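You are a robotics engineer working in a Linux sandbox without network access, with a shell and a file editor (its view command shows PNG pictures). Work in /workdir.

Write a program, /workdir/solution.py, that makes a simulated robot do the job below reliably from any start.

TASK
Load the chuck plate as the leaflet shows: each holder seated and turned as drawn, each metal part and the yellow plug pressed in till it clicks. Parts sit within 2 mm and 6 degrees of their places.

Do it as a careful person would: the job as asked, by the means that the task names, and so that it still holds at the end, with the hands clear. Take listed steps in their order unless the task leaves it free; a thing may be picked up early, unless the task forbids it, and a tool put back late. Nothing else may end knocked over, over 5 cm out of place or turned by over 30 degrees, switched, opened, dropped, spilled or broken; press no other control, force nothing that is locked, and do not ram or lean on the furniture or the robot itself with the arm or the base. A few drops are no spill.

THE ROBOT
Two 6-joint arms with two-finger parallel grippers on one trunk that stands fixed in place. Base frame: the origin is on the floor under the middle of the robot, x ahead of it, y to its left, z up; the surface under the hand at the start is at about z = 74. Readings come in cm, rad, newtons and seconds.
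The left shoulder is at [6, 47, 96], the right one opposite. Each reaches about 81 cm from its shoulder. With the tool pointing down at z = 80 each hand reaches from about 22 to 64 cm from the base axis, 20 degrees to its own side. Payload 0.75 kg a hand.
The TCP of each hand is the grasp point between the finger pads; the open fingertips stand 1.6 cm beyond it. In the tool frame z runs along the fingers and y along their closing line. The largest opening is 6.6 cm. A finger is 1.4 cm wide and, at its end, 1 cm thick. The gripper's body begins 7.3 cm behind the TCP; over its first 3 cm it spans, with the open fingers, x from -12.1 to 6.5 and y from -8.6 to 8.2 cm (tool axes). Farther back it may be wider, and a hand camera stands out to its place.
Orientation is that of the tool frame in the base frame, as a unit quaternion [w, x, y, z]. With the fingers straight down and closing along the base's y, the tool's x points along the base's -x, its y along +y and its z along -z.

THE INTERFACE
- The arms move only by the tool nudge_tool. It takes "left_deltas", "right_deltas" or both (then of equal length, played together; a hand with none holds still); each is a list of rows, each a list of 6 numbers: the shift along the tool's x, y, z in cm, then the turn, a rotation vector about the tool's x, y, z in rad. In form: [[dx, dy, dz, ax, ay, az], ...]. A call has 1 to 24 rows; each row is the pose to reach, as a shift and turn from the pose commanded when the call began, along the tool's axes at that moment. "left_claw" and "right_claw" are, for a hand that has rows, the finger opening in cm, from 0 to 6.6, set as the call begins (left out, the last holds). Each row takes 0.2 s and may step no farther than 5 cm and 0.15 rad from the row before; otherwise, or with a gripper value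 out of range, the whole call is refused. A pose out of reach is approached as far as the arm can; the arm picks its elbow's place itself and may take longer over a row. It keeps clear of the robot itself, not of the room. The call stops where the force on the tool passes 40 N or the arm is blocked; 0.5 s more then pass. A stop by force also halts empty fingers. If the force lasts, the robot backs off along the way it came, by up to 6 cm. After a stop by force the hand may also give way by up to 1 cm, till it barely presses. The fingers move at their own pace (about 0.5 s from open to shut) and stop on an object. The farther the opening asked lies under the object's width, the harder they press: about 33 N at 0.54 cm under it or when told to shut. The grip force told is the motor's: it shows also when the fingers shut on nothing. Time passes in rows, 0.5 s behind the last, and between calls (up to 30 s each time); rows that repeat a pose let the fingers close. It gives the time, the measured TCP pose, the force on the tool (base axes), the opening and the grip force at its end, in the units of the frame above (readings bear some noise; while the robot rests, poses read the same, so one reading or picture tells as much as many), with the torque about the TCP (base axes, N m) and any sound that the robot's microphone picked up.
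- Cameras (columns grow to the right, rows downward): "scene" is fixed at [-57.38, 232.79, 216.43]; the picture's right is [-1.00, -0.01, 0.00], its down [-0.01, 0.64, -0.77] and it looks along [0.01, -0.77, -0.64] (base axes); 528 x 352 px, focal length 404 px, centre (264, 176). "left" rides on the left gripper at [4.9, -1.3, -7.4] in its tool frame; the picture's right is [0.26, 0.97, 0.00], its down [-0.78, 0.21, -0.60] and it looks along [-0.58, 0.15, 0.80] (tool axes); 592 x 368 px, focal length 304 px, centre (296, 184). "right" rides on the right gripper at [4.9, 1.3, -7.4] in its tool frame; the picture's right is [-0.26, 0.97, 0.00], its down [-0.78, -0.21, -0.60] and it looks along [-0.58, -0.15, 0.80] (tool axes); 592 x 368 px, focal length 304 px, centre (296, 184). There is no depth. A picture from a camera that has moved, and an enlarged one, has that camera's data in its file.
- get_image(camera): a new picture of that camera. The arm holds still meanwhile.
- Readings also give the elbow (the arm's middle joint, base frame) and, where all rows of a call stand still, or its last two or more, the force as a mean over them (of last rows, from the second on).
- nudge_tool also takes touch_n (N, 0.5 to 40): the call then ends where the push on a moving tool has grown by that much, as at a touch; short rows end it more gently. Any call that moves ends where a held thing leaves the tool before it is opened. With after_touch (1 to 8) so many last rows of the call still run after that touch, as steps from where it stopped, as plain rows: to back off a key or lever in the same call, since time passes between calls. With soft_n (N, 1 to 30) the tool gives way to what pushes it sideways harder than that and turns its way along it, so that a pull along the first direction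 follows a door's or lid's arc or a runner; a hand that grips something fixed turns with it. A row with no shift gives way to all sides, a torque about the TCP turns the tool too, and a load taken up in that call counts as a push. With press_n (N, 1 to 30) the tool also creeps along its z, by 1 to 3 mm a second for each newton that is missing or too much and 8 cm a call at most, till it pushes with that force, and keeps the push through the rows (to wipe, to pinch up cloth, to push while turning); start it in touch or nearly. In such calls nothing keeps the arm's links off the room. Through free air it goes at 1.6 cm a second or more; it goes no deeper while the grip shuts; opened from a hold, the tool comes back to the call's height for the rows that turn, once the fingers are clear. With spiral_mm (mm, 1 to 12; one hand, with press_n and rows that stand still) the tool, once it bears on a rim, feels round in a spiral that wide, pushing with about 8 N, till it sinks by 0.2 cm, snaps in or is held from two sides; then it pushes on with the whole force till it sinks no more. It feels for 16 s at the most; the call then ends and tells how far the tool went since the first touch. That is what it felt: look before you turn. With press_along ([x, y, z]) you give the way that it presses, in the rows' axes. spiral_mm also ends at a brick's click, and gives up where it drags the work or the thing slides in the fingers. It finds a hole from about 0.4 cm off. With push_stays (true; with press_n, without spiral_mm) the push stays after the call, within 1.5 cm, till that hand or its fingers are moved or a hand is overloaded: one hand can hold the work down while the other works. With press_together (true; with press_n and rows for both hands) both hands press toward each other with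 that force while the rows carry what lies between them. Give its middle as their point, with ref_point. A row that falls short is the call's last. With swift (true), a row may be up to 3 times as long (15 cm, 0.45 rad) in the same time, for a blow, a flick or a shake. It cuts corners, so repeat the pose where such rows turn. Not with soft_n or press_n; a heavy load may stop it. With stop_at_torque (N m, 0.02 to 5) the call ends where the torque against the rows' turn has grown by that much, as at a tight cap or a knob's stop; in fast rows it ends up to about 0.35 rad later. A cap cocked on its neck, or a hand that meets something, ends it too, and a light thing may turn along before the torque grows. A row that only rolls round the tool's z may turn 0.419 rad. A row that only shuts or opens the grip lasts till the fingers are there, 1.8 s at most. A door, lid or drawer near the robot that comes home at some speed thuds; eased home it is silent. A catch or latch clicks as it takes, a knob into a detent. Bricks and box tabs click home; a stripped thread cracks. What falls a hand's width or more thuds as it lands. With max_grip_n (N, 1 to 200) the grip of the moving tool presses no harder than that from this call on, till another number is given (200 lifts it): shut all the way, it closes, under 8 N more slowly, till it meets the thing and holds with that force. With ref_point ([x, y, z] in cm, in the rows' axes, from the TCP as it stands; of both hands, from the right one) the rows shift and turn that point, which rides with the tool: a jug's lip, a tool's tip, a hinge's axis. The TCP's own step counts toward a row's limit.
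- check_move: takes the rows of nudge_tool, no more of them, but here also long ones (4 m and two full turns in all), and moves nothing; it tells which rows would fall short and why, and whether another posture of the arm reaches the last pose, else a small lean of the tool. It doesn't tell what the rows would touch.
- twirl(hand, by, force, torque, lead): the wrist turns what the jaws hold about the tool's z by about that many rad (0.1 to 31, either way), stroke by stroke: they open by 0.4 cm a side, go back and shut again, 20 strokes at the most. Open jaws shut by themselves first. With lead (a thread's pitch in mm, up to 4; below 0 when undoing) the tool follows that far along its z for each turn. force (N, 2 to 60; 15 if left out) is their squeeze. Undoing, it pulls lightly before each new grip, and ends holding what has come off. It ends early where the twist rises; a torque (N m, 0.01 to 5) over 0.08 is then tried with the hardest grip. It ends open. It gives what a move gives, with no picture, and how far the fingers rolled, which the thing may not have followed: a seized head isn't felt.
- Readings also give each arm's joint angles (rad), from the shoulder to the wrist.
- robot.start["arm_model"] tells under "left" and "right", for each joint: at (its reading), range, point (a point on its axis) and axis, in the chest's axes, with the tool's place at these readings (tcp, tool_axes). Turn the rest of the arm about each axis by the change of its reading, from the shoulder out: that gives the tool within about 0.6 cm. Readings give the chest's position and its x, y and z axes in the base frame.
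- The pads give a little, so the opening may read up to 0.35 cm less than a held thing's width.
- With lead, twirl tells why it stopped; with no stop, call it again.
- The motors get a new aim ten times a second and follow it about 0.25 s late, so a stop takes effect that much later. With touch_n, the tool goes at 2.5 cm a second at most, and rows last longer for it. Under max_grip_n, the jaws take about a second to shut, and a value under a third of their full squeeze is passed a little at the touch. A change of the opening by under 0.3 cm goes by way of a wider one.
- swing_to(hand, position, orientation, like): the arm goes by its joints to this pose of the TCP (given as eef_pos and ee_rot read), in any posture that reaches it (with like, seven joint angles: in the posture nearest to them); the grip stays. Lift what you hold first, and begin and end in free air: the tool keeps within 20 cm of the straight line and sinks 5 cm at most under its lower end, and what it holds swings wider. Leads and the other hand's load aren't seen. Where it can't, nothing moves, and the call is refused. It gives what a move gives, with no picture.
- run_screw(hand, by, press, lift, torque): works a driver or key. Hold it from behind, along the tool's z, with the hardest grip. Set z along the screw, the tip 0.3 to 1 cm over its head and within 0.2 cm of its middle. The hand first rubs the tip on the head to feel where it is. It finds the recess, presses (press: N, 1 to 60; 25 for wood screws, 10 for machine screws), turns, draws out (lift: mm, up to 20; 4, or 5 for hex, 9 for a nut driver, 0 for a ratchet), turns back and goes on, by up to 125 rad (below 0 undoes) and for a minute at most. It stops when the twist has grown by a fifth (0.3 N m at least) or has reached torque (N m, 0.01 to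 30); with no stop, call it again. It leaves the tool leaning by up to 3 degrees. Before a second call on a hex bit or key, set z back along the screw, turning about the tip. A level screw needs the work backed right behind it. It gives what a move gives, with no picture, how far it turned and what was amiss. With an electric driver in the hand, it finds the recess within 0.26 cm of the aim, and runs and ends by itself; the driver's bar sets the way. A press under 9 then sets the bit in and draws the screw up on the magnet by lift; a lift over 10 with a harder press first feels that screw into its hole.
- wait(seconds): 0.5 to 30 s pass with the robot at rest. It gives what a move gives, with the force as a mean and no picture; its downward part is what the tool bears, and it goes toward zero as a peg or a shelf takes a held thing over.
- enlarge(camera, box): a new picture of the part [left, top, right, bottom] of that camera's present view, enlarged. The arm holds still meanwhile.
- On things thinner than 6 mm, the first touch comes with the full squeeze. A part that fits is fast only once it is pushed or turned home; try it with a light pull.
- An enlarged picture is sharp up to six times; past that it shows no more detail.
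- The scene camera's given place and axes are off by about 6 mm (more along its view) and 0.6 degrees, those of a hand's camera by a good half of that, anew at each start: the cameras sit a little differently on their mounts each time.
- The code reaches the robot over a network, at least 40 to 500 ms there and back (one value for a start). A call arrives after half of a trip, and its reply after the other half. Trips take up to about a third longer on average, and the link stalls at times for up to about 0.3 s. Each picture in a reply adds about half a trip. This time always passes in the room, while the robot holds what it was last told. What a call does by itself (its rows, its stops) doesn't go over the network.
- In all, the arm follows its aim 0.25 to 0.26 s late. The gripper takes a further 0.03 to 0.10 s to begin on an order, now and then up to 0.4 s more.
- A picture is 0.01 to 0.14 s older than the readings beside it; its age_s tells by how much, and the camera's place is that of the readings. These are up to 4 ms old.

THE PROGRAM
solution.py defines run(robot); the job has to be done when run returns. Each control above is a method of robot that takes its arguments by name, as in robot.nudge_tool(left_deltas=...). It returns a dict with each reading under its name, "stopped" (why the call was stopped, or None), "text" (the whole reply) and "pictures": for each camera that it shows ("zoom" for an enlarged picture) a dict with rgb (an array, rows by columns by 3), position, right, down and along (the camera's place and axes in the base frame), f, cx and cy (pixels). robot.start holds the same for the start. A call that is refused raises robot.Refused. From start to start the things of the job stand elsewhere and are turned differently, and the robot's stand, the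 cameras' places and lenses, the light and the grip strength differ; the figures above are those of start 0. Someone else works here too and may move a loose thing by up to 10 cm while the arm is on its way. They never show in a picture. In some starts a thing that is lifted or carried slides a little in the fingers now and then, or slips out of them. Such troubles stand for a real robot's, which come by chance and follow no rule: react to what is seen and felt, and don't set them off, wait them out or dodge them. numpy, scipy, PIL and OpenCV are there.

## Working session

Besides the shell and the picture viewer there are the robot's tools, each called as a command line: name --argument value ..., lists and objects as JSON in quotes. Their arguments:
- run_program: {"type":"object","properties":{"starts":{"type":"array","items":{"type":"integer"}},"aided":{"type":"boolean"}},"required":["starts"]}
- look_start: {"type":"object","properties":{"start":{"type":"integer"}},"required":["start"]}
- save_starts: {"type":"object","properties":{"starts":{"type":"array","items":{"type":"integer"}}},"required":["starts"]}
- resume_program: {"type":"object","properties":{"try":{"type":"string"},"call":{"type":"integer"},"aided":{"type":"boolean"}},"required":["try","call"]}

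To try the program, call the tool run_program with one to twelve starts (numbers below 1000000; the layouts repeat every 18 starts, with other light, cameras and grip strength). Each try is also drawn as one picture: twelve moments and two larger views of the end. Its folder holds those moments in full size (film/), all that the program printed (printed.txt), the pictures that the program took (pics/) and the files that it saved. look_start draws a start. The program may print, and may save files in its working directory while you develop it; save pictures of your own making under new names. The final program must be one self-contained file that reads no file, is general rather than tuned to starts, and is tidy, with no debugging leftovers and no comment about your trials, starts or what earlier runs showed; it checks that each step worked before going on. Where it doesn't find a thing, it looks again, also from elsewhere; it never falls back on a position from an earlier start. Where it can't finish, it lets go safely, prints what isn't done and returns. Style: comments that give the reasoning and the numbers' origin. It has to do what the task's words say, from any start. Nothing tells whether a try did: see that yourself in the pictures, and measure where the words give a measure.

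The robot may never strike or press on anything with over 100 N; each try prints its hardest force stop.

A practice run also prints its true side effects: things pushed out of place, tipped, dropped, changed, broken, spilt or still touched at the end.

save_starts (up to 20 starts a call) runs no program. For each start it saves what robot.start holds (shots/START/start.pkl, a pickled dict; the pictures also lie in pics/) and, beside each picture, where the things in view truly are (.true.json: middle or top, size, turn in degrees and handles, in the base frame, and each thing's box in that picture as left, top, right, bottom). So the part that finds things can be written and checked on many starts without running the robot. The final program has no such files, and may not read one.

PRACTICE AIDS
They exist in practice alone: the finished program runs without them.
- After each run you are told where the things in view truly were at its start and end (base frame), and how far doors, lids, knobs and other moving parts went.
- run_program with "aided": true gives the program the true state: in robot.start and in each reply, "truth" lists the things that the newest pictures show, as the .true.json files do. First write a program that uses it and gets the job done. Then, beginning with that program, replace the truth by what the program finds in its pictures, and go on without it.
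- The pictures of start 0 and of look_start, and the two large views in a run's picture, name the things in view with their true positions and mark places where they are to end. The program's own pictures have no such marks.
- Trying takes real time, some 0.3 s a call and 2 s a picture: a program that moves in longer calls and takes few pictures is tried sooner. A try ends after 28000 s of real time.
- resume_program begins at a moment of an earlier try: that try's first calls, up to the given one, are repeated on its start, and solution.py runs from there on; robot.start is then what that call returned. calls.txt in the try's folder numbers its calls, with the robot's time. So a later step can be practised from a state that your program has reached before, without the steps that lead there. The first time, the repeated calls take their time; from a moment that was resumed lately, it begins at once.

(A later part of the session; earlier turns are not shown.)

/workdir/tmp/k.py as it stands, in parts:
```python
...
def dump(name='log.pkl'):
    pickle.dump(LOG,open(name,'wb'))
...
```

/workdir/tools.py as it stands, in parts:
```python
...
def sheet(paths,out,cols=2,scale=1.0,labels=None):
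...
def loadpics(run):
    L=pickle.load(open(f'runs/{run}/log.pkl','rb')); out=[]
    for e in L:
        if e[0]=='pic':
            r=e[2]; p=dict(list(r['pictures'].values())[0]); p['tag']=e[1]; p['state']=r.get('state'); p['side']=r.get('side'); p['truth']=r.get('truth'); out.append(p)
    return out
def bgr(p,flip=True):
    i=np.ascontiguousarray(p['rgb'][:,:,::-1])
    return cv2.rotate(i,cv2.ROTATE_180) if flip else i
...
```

View /workdir/tmp/a.png

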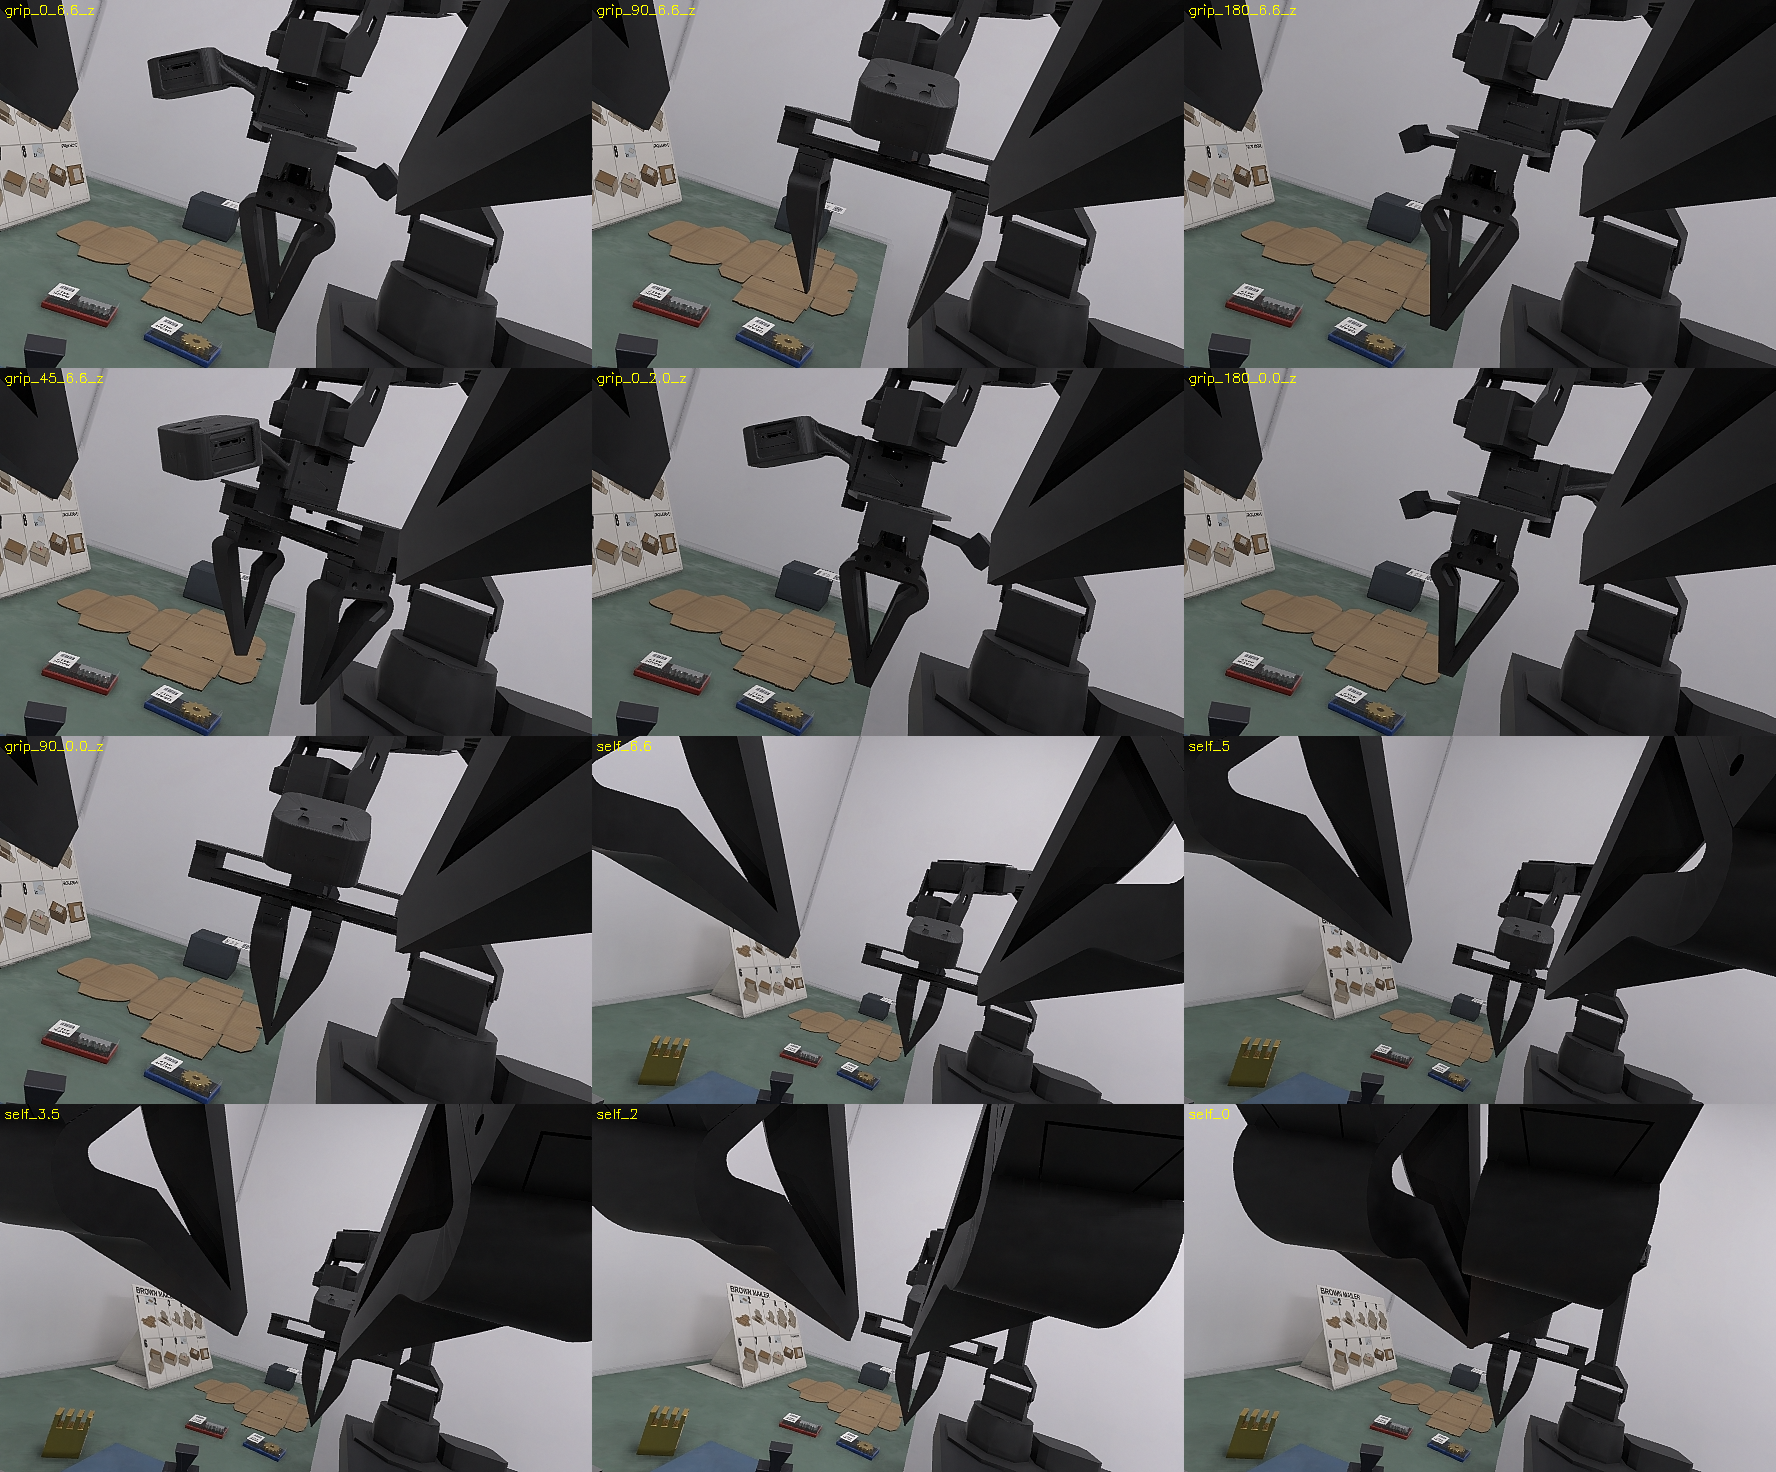

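View /workdir/tmp/b.png

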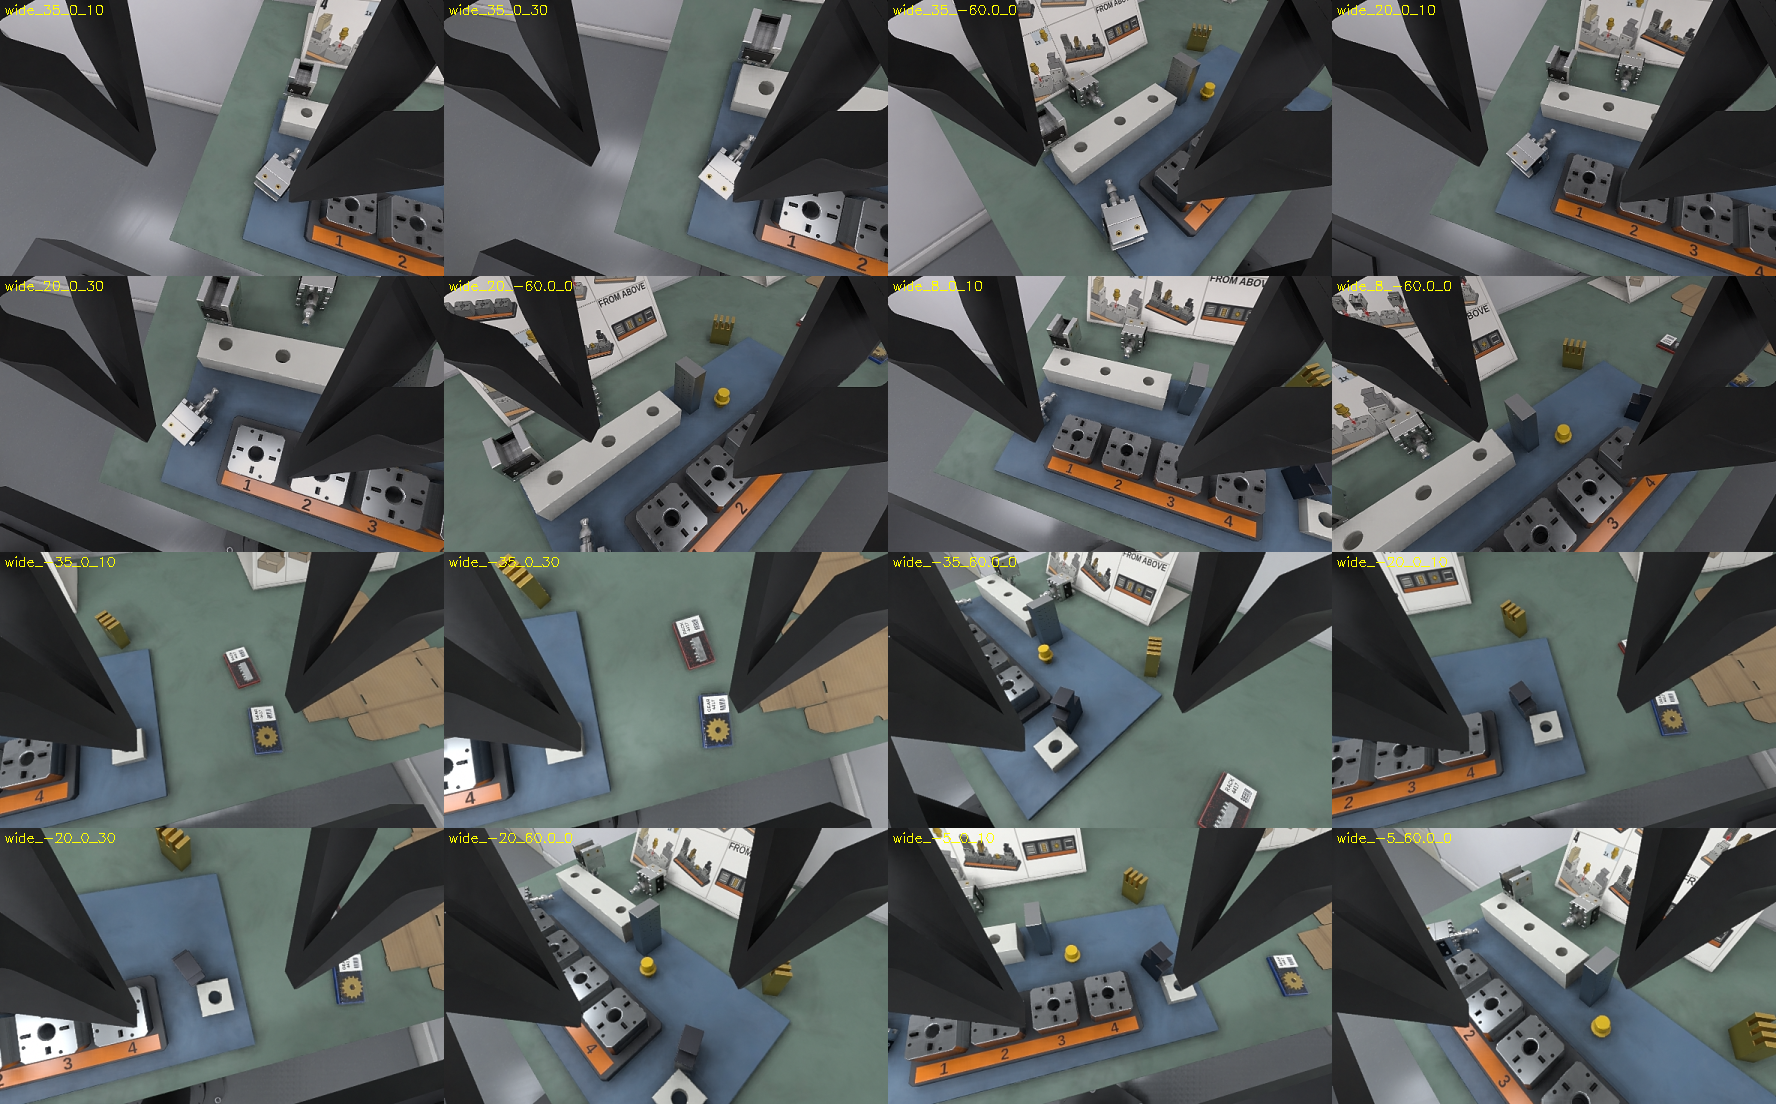

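```bash
cd /workdir; cat >> tools.py <<'EOF'
def camT(p):
    T=np.eye(4); R=np.array([p['right'],p['down'],p['along']]).T; u,_,v=np.linalg.svd(R); T[:3,:3]=u@v; T[:3,3]=p['position']; return T
def rectify(p,T,O,U,V,ur,vr,res=40,grid=1):
    us=np.arange(ur[0],ur[1],1/res); vs=np.arange(vr[0],vr[1],1/res)
    uu,vv=np.meshgrid(us,vs); X=np.array(O)+uu[...,None]*np.array(U)+vv[...,None]*np.array(V)
    C=(X-T[:3,3])@T[:3,:3]
    mx=(p['f']*C[...,0]/C[...,2]+p['cx']-0.5).astype(np.float32); my=(p['f']*C[...,1]/C[...,2]+p['cy']-0.5).astype(np.float32)
    im=cv2.remap(bgr(p,False),mx,my,cv2.INTER_CUBIC)
    im=(255*(im/255.)**0.75).astype(np.uint8)
    if grid:
        for a in np.arange(np.ceil(ur[0]/grid)*grid,ur[1],grid):
            x=int(round((a-ur[0])*res)); cv2.putText(im,'%g'%a,(x-6,12),0,0.35,(0,255,255),1)
            for b in np.arange(np.ceil(vr[0]/grid)*grid,vr[1],grid):
                y=int(round((b-vr[0])*res)); cv2.drawMarker(im,(x,y),(0,0,255),cv2.MARKER_CROSS,5,1); cv2.putText(im,'%g'%b,(1,y+3),0,0.35,(0,255,255),1)
    return im
def ticks(p,scale=2,step=50):
    im=cv2.resize(bgr(p,False),None,fx=scale,fy=scale,interpolation=cv2.INTER_CUBIC)
    im=(255*(im/255.)**0.75).astype(np.uint8)
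    for x in range(0,592,step):
        cv2.putText(im,str(x),(x*scale,12),0,0.4,(0,255,255),1)
        for y in range(0,368,step):
            cv2.drawMarker(im,(x*scale,y*scale),(0,0,255),cv2.MARKER_CROSS,7,1); cv2.putText(im,str(y),(0,y*scale+4),0,0.4,(0,255,255),1)
    return im
EOF
python3 -c "
from tools import *
P={p['tag']:p for p in loadpics('005_start0')+loadpics('004_start0')}
cv2.imwrite('tmp/a.png',ticks(P['wide_8_0_10'],3))
p=P['chuck_0_85_z']
cv2.imwrite('tmp/b.png',rectify(p,camT(p),[0,0,80.25],[0,-1,0],[-1,0,0],(-28,-8),(-46,-27),50))
"
```

```text
(no output)
```

View /workdir/tmp/a.png

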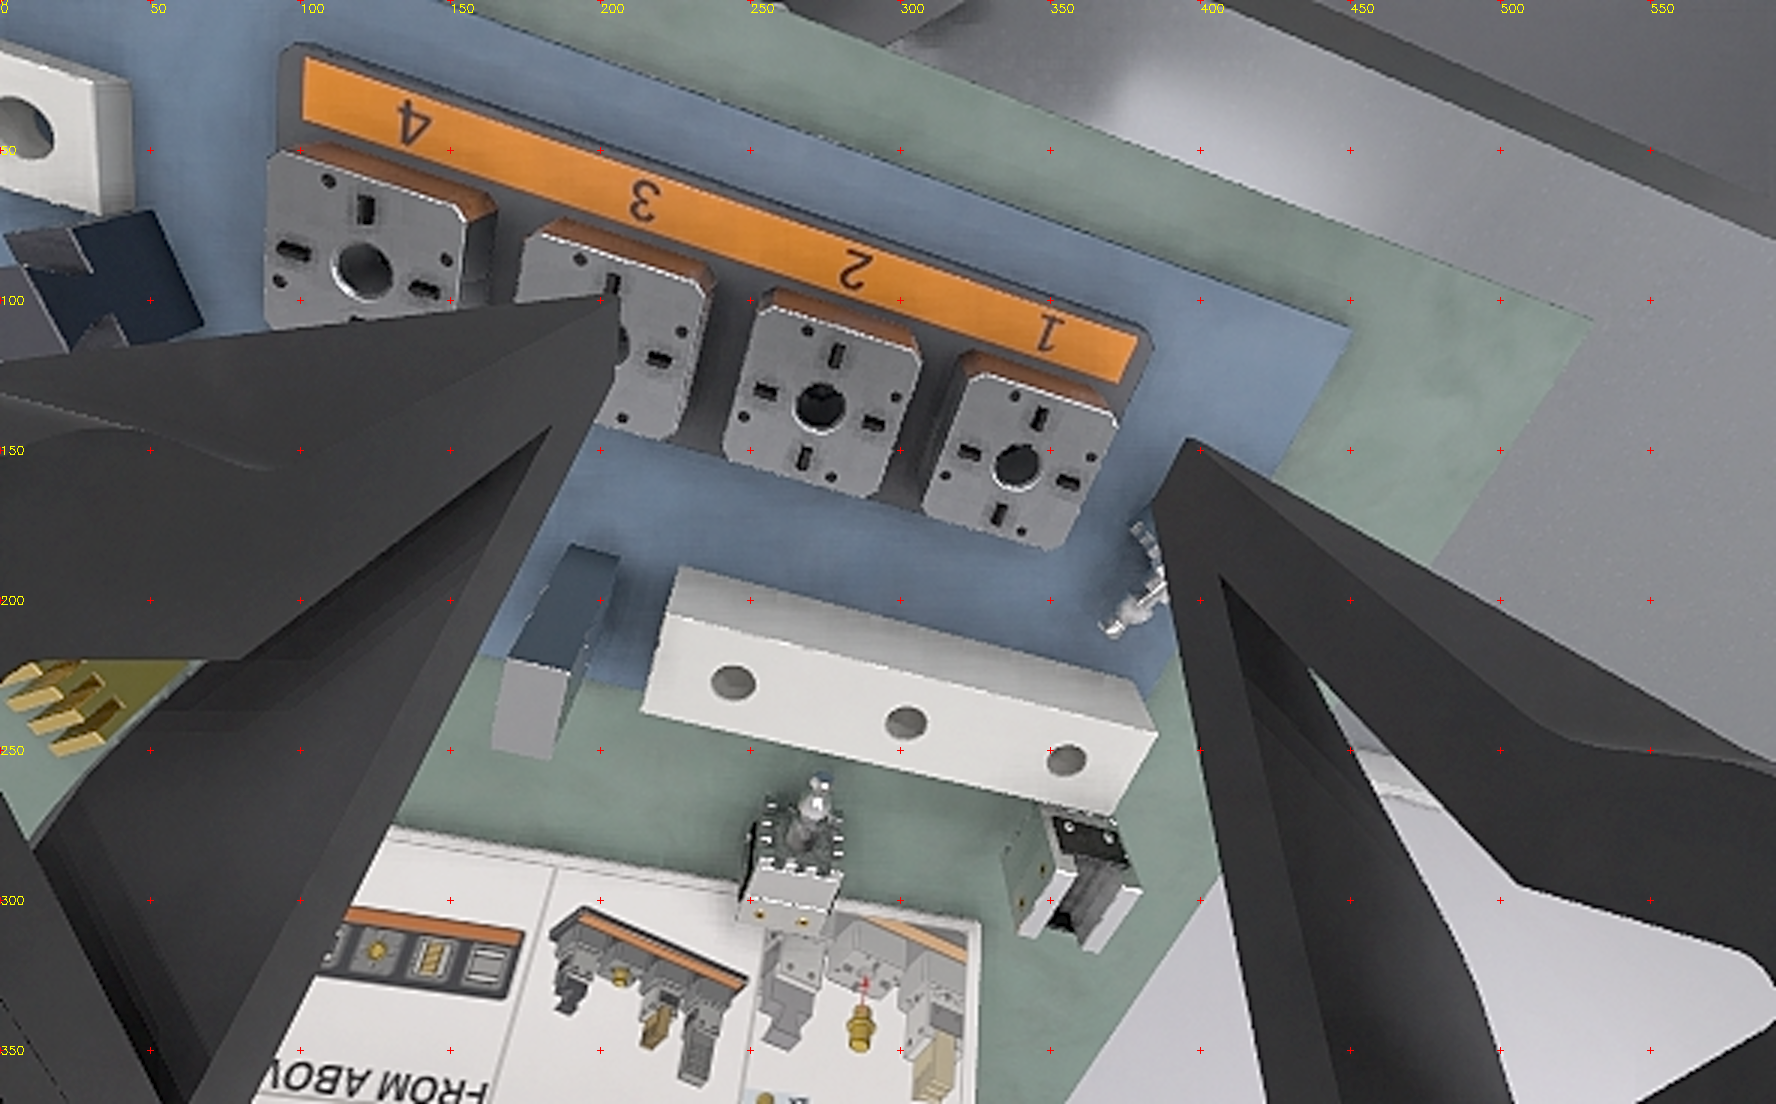

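View /workdir/tmp/b.png

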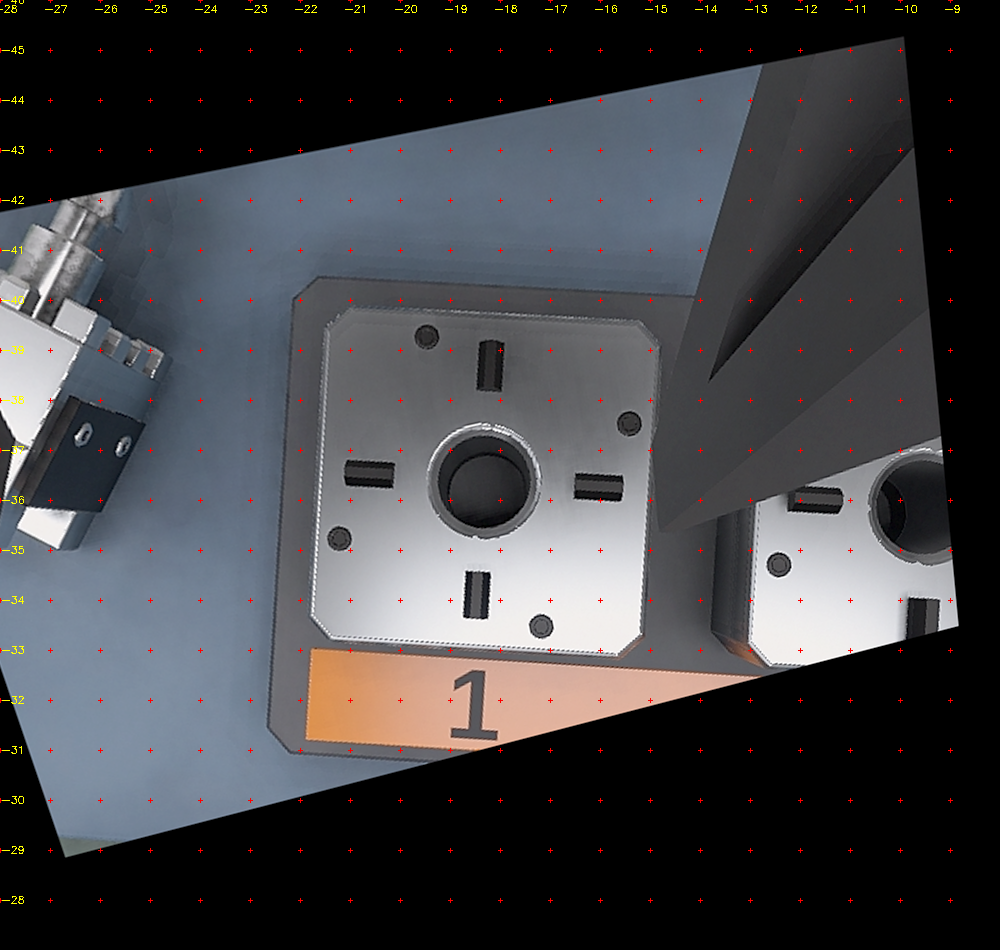

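```bash
cd /workdir; mkdir -p src; cat > src/a_geom.py <<'EOF'
import itertools

import cv2
import numpy as np
from scipy.spatial import ConvexHull
from scipy.spatial.transform import Rotation

# ----------------------------------------------------------------------------------------------
# Poses.  A pose is a 4 x 4 matrix; lengths are in cm, angles in rad unless a name says degrees.
# ----------------------------------------------------------------------------------------------

EX, EY, EZ = np.eye(3)
DEG = np.pi / 180


def turn(vector):
    return Rotation.from_rotvec(vector).as_matrix()


def turn_of(matrix):
    return Rotation.from_matrix(matrix).as_rotvec()


def pose(place=(0, 0, 0), axes=None):
    T = np.eye(4)
    T[:3, 3] = place
    if axes is not None:
        T[:3, :3] = axes
    return T


def inverse(T):
    return pose(-T[:3, :3].T @ T[:3, 3], T[:3, :3].T)


def carry(T, points):
    return np.asarray(points, float) @ T[:3, :3].T + T[:3, 3]


def stepped(T, step):
    """T shifted by step[:3] and turned about its own origin by step[3:], in the outer axes."""
    return pose(T[:3, 3] + step[:3], turn(step[3:]) @ T[:3, :3])


def step_between(A, B):
    """The step for which stepped(A, step) is B."""
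    return np.r_[B[:3, 3] - A[:3, 3], turn_of(B[:3, :3] @ A[:3, :3].T)]


def norm(v):
    return np.linalg.norm(v, axis=-1)


def unit(v):
    return v / np.maximum(norm(v), 1e-9)[..., None]
EOF
cat > dev/meas.py <<'EOF'
import sys; sys.path.insert(0,'/workdir'); sys.path.insert(0,'/workdir/src')
from a_geom import *
from tools import *
np.set_printoptions(precision=3,suppress=True,linewidth=200)
def q2R(q): return Rotation.from_quat([q[1],q[2],q[3],q[0]]).as_matrix()
class M:
    def __init__(s): s.segs=[]; s.solids=[]
    def line(s,a,b): s.segs.append((a,b))
    def loop(s,P):
        for i in range(len(P)): s.line(P[i],P[(i+1)%len(P)])
    def ring(s,xy,z): s.loop([(x,y,z) for x,y in xy])
    def solid(s,P): s.solids.append(np.array(P,float))
    def prism(s,xy,z0,z1,top=True,bot=True,side=True):
        if top: s.ring(xy,z1)
        if bot: s.ring(xy,z0)
        if side:
            for x,y in xy: s.line((x,y,z0),(x,y,z1))
        s.solid([(x,y,z) for x,y in xy for z in (z0,z1)])
def rect(x0,x1,y0,y1,c=0):
    if not c: return [(x0,y0),(x1,y0),(x1,y1),(x0,y1)]
    return [(x0+c,y0),(x1-c,y0),(x1,y0+c),(x1,y1-c),(x1-c,y1),(x0+c,y1),(x0,y1-c),(x0,y0+c)]
def circ(x,y,r,n=12): 
    r=r/(0.5+0.5*np.cos(np.pi/n))/1.0
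    return [(x+r*np.cos(a),y+r*np.sin(a)) for a in np.arange(n)*2*np.pi/n]
def sampling(m,step=0.4):
    S=np.array(m.segs,float); idx=[];fr=[]
    for i,(a,b) in enumerate(S):
        n=max(1,int(norm(b-a)/(step if norm(b-a)<12 else 2*step))); idx+=[i]*n; fr+=list((np.arange(n)+.5)/n)
    return np.array(idx),np.array(fr)[:,None]
def pts(m,smp):
    S=np.array(m.segs,float); i,f=smp
    return S[i,0]*(1-f)+S[i,1]*f, unit(S[i,1]-S[i,0])
def planes(m): return [ConvexHull(P).equations for P in m.solids]
def hidden(PL,eye,X,eps=0.03):
    h=np.zeros(len(X),bool); D=X-eye
    for E in PL:
        a=E[:,:3]@eye+E[:,3]+eps; b=D@E[:,:3].T
        t=-a/np.where(np.abs(b)<1e-9,1e-9,b)
        t0=np.where(b<0,t,0).max(1); t1=np.where(b>=0,t,1).min(1)
        h|=np.maximum(t0,0)<np.minimum(t1,1)
    return h
def proj(p,Xc): return p['f']*Xc[:,:2]/Xc[:,2:]+[p['cx']-.5,p['cy']-.5]
def fingermask(p):
    g=cv2.GaussianBlur(p['rgb'].astype(np.float32),(0,0),1).max(2)
    m=(g<62).astype(np.uint8); m=cv2.morphologyEx(m,cv2.MORPH_OPEN,np.ones((7,7),np.uint8))
    n,lab=cv2.connectedComponents(m); keep=np.zeros_like(m)
    uu,vv=np.meshgrid(np.arange(592),np.arange(368))
    u0=(uu-p['cx'])/p['f']*304+296; v0=(vv-p['cy'])/p['f']*304+184
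    if p['side']=='right': u0=592-u0
    poly=np.zeros((368,592),np.uint8)
    cv2.fillPoly(poly,[np.array([(0,114),(208,93),(210,125),(60,368),(0,368)]),np.array([(395,141),(380,165),(417,368),(592,368),(592,250)])],1)
    keep=poly[np.clip(v0,0,367).astype(int),np.clip(u0,0,591).astype(int)]
    return cv2.dilate(keep,np.ones((int(9*p['f']/304),)*2,np.uint8))>0
def match(p,uv,n,rng):
    if 'img' not in p: p['img']=cv2.GaussianBlur(np.sqrt(p['rgb'].astype(np.float32)/255),(0,0),0.7)
    s=np.arange(-rng-1,rng+1.01,0.5); t=np.c_[-n[:,1],n[:,0]]
    prof=0
    for k in (-1.2,0,1.2):
        xy=(uv[:,None]+k*t[:,None]+s[None,:,None]*n[:,None]).astype(np.float32)
        prof=prof+cv2.remap(p['img'],xy[...,0],xy[...,1],cv2.INTER_LINEAR,borderMode=cv2.BORDER_REPLICATE)/3
    g=norm(prof[:,2:]-prof[:,:-2]); s=s[1:-1]
    pk=(g[:,1:-1]>=g[:,2:])&(g[:,1:-1]>g[:,:-2])
    sc=np.where(pk,np.minimum(g[:,1:-1],0.08),0)*np.exp(-0.5*(s[1:-1]/(0.7*rng))**2)
    j=sc.argmax(1)+1; r=np.arange(len(j)); a,b,c=g[r,j-1],g[r,j],g[r,j+1]
    off=s[j]+0.25*(a-c)/np.minimum(a-2*b+c,-1e-6)
    return off,np.where(sc.max(1)>0.006,np.minimum(b/0.06,1),0)
def visible(p,Tco,X,D,PL):
    Xc=carry(Tco,X); ok=Xc[:,2]>2; uv=proj(p,np.where(ok[:,None],Xc,1))
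    ok&=(uv[:,0]>3)&(uv[:,0]<588)&(uv[:,1]>3)&(uv[:,1]<364)
    if 'fm' not in p: p['fm']=fingermask(p)
    i=np.nonzero(ok)[0]; i=i[~p['fm'][uv[i,1].astype(int),uv[i,0].astype(int)]]
    i=i[~hidden(PL,inverse(Tco)[:3,3],X[i])]
    t=unit(proj(p,carry(Tco,X[i]+0.01*D[i]))-uv[i])
    return i,uv[i],np.c_[-t[:,1],t[:,0]]
def jac(p,Tco,X,n):
    Xc=carry(Tco,X); g=p['f']/Xc[:,2:]*np.c_[n,-(n*Xc[:,:2]).sum(1)/Xc[:,2]]
    return g,Xc
def bundle(build,par,free,views,ranges,step=0.4,prior=0.0,verbose=True,pp=None):
    """views: list of groups; each group = dict(T=camera<-model, pics=[...])"""
    for rng in ranges:
        m=build(par); smp=sampling(m,step); X,D=pts(m,smp); PL=planes(m)
        dX=[(pts(build({**par,k:par[k]+1e-3}),smp)[0]-X)/1e-3 for k in free]
        nf=len(free); H=np.zeros((nf+6*len(views),)*2); B=np.zeros(len(H)); stat=[]
        for vi,v in enumerate(views):
            ix=np.r_[np.arange(nf),nf+6*vi+np.arange(6)]; rs=[]
            for p in v['pics']:
                i,uv,n=visible(p,v['T'],X,D,PL)
                if len(i)<3: continue
                k=max(1,p['f']/304)**0.5
                off,w=match(p,uv,n,int(rng*k)); g,Xc=jac(p,v['T'],X[i],n)
                J=np.column_stack([(g*(d[i]@v['T'][:3,:3].T)).sum(1) for d in dX]+[g,np.cross(Xc,g)])
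                w=w/(1+(off/(0.3*rng*k))**2)
                H[np.ix_(ix,ix)]+=J.T@(J*w[:,None]); B[ix]+=J.T@(w*off); rs+=list(np.abs(off[w>0]))
            H[ix[nf:],ix[nf:]]+=np.array([3,3,3,100,100,100])*(1 if pp is None else pp)
            v['res']=(len(rs),np.median(rs) if rs else 0)
        H[np.arange(nf),np.arange(nf)]+=10
        d=np.linalg.solve(H,B)
        for k,x in zip(free,d): par[k]+=x
        for vi,v in enumerate(views):
            s=d[nf+6*vi:][:6]; v['T']=pose(s[:3],turn(s[3:]))@v['T']
    if verbose:
        sd=np.sqrt(np.diag(np.linalg.inv(H)))
        print(' '.join('%s=%.3f(%.3f)'%(k,par[k],s) for k,s in zip(free,sd)))
def overlay(p,Tco,m,scale=2,step=0.25):
    X,D=pts(m,sampling(m,step)); i,uv,n=visible(p,Tco,X,D,planes(m))
    im=cv2.resize(bgr(p,False),None,fx=scale,fy=scale,interpolation=cv2.INTER_CUBIC); im=(255*(im/255.)**0.75).astype(np.uint8)
    for u in (uv+.5)*scale-.5: cv2.circle(im,(int(round(u[0])),int(round(u[1]))),1 if scale>=2 else 0,(0,0,255),-1)
    return im
def gradmaps(p,sig):
    img=cv2.GaussianBlur(np.sqrt(p['rgb'].astype(np.float32)/255),(0,0),1)
    gx=cv2.Sobel(img,-1,1,0)/8; gy=cv2.Sobel(img,-1,0,1)/8; out=[]
    mag=np.sqrt((gx**2+gy**2).sum(2))+1e-6
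    for a in np.arange(12)*np.pi/12:
        r=norm(gx*np.cos(a)+gy*np.sin(a)); r=np.minimum(mag/0.025,1)*(r/mag)**12
        out.append(cv2.GaussianBlur(r,(0,0),sig))
    return np.array(out)
def coarse(p,Tco,m,tcp_c,lim=7,st=0.8):
    X,D=pts(m,sampling(m,0.8)); i,uv,n=visible(p,Tco,X,D,planes(m)); G=gradmaps(p,2.0)*~p['fm']
    Xc=carry(Tco,X[i]); b=(np.round(np.arctan2(n[:,1],n[:,0])/np.pi*12)%12).astype(int)
    a=np.arange(-lim,lim+.1,st)*DEG; V=np.array(list(itertools.product(a,a,a))); Rs=turn(V)
    Y=np.einsum('kij,nj->kni',Rs,Xc-tcp_c)+tcp_c
    u=p['f']*Y[...,:2]/Y[...,2:]+[p['cx'],p['cy']]
    ok=(u[...,0]>0)&(u[...,0]<591)&(u[...,1]>0)&(u[...,1]<367); u=np.where(ok[...,None],u,0).astype(int)
    sc=(G[b[None],u[...,1],u[...,0]]*ok).mean(1); k=sc.argmax()
    return pose(tcp_c-Rs[k]@tcp_c,Rs[k])@Tco
def toolT(p): return pose(p['state'][p['side']+'_eef_pos'],q2R(p['state'][p['side']+'_ee_rot']))
def groups(P):
    G=[]
    for p in P:
        if p['side'] is None: continue
        if p['tag'].endswith('_z'): G[-1]['pics'].append(p)
        else: G.append(dict(pics=[p],tag=p['tag']))
    return G
EOF
cat > dev/m_static.py <<'EOF'
from meas import *
par=dict(px=5.8,py=18.5,pz=1.5,pc=0.6,cx=0.9,sp=9.0,cw=3.5,cc=0.55,cz=5.25,hr=1.15,sr=0.24,sa=3.05,sb=1.2,s0=-5.4,s1=-3.2,sy=17.5,
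  b0=-8.7,b1=21.3,b2=-32,b3=28,bz=1.0,r0=14.5,r1=20.5,r2=-0.5,r3=26,rz=4.8,rh=1.05,ry=13,rs=9,rx=17.5,t0=-1,t1=4,t2=-30,t3=-25,tz=2.0,tr=1.0,q0=1.9,q1=2.9,qw=0.25,qz=0.5,qt=0.1)
def build(p):
    g=type('o',(),p); m=M()
    m.prism(rect(g.b0,g.b1,g.b2,g.b3),-g.bz,0,side=False)
    m.prism(rect(-g.px,g.px,-g.py,g.py,g.pc),0,g.pz,side=False)
    m.ring(rect(g.s0,g.s1,-g.sy,g.sy),g.pz)
    for k in (1.5,.5,-.5,-1.5):
        y=k*g.sp
        m.prism(rect(g.cx-g.cw,g.cx+g.cw,y-g.cw,y+g.cw,g.cc),g.pz,g.cz,side=False)
        m.ring(circ(g.cx,y,g.hr,16),g.cz)
        for c,s in ((1,0),(0,1),(-1,0),(0,-1)):
            f=lambda a,b:(g.cx+c*a-s*b,y+s*a+c*b)
            m.ring(circ(*f(g.sa,g.sb),g.sr,8),g.cz)
    m.prism(rect(g.r0,g.r1,g.r2,g.r3),0,g.rz)
    for k in (-1,0,1): m.ring(circ(g.rx,g.ry+k*g.rs,g.rh,16),g.rz)
    m.prism(rect(g.t0,g.t1,g.t2,g.t3),0,g.tz)
    m.ring(circ((g.t0+g.t1)/2,(g.t2+g.t3)/2,g.tr,16),g.tz)
    return m
O=pose([35.7,5,75])
if __name__=='__main__':
    G=[g for g in groups(loadpics('005_start0')+loadpics('004_start0')) if g['tag'].startswith(('wide','chuck','punch','h_ly','slit','plug'))]
    m=build(par)
    for g in G:
        p=g['pics'][0]; Tc=camT(p); g['T']=coarse(p,inverse(Tc)@O,m,(inverse(Tc)@toolT(p))[:3,3])
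    bundle(build,par,[],G,[8,6,4,4])
    for g in G:
        p=g['pics'][0]; true=O@inverse(g['T'])@inverse(camT(p))@toolT(p); s=step_between(toolT(p),true)
        print(g['tag'],g['res'],s[:3],s[3:]/DEG)
    pickle.dump([g['T'] for g in G],open('tmp/T.pkl','wb'))
    sheet([overlay(g['pics'][0],g['T'],m,1.5) for g in G if g['tag'] in ('wide_8_0_10','wide_-5_0_10','wide_20_0_30','wide_-20_60.0_0','chuck_0_45','chuck_-90_40')],'tmp/a.png',2)
EOF
cd /workdir; time python3 dev/m_static.py
```

```text
wide_35_0_10 (507, np.float64(0.7853914052248001)) [0.809 0.545 0.537] [-0.188  1.267  2.977]
wide_35_0_30 (395, np.float64(0.9389521591365337)) [ 0.812 -1.286  0.878] [4.19  1.011 2.308]
wide_35_-60.0_0 (424, np.float64(0.9393607694655657)) [0.775 0.364 0.252] [-0.413  1.739  2.86 ]
wide_20_0_10 (740, np.float64(0.4956895641516894)) [ 0.901 -0.089  0.754] [0.666 1.703 3.672]
wide_20_0_30 (546, np.float64(0.8681339100003242)) [ 0.774 -0.191  0.498] [2.125 1.173 2.795]
wide_20_-60.0_0 (571, np.float64(0.8500621765851974)) [0.46  0.589 0.244] [-1.102  1.787  4.225]
wide_8_0_10 (968, np.float64(0.478190871886909)) [ 0.832 -0.179  0.733] [0.775 1.544 3.793]
wide_8_-60.0_0 (507, np.float64(0.8548469096422195)) [0.239 0.542 0.404] [-1.117  1.1    3.817]
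wide_-35_0_10 (287, np.float64(0.41099224984645844)) [-0.435 -0.12   0.074] [0.388 0.299 0.652]
wide_-35_0_30 (209, np.float64(0.5039645177312195)) [-0.216 -0.022  0.218] [0.454 0.477 0.609]
wide_-35_60.0_0 (500, np.float64(1.059149770066142)) [-1.356  0.142 -0.558] [ 0.81  -1.017 -1.805]
wide_-20_0_10 (564, np.float64(0.5012121390318498)) [-0.088 -0.452  0.058] [0.559 1.036 0.743]
wide_-20_0_30 (412, np.float64(0.5019031057381653)) [-0.12  -0.53   0.053] [1.298 0.795 0.768]
wide_-20_60.0_0 (619, np.float64(0.927090547978878)) [-0.384 -0.311  0.081] [ 0.563  0.573 -1.798]
wide_-5_0_10 (866, np.float64(0.4852824439294636)) [ 0.172 -0.122  0.188] [-0.233  1.462  0.992]
wide_-5_60.0_0 (619, np.float64(0.6421966701745987)) [ 0.622 -0.184 -0.13 ] [0.024 1.699 1.073]
h_ly_0_45 (465, np.float64(1.0827889293432236)) [ 0.001  0.171 -0.073] [-1.246 -2.479  1.628]
h_ly_-90_45 (1087, np.float64(0.7494986951351166)) [0.011 0.297 0.246] [-0.08   2.029  3.344]
h_ly_-150_50 (1002, np.float64(0.8720669001340866)) [ 0.174  0.193 -0.05 ] [0.602 1.051 3.056]
h_ly_90_60 (272, np.float64(0.8643173798918724)) [ 0.318 -0.02   0.552] [-0.03   0.054  4.065]
h_ly_0_85 (276, np.float64(1.1063308455049992)) [ 0.278 -0.053  0.411] [ 0.787 -1.331  1.208]
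chuck_0_85 (561, np.float64(0.9752530921250582)) [ 0.096 -0.129  0.408] [1.504 0.319 3.38 ]
chuck_-90_40 (1434, np.float64(0.7950023487210274)) [-0.083  0.399  0.344] [-0.044  1.583  3.019]
chuck_0_45 (878, np.float64(0.7562713772058487)) [-0.294 -0.079  0.586] [-1.533  0.148  3.395]
punch_0_45 (401, np.float64(1.4986829485278577)) [ 0.433 -0.704  0.015] [-1.188 -0.155  2.33 ]
punch_24_40 (506, np.float64(0.5175387505441904)) [ 0.171 -0.449 -0.496] [0.085 0.303 0.238]
punch_114_40 (1246, np.float64(0.6802298054099083)) [ 0.606  0.11  -0.33 ] [1.355 0.441 0.692]
punch_160_50 (699, np.float64(0.6195567324757576)) [ 0.145  0.08  -0.335] [1.188 0.779 0.682]
punch_-66_60 (305, np.float64(1.649258941411972)) [-0.021  0.07  -1.12 ] [-2.531 -0.18   4.453]
punch_30_85 (285, np.float64(0.45977242663502693)) [-0.03  -0.607 -0.299] [1.521 0.804 0.753]
plug_90_40 (598, np.float64(0.6456167250871658)) [ 0.564 -0.121 -0.245] [0.948 0.608 0.377]
slit_0_45 (332, np.float64(1.3203756585717201)) [ 0.019  0.085 -0.245] [-1.167 -1.089 -3.137]
slit_45_40 (356, np.float64(0.8555469065904617)) [ 0.466 -0.148 -0.126] [-0.461  0.926  0.13 ]
slit_90_40 (480, np.float64(1.0633911602199078)) [ 0.497 -0.195 -0.143] [0.462 0.783 0.134]
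real	0m26.602s
user	0m23.379s
sys	0m3.425s
```

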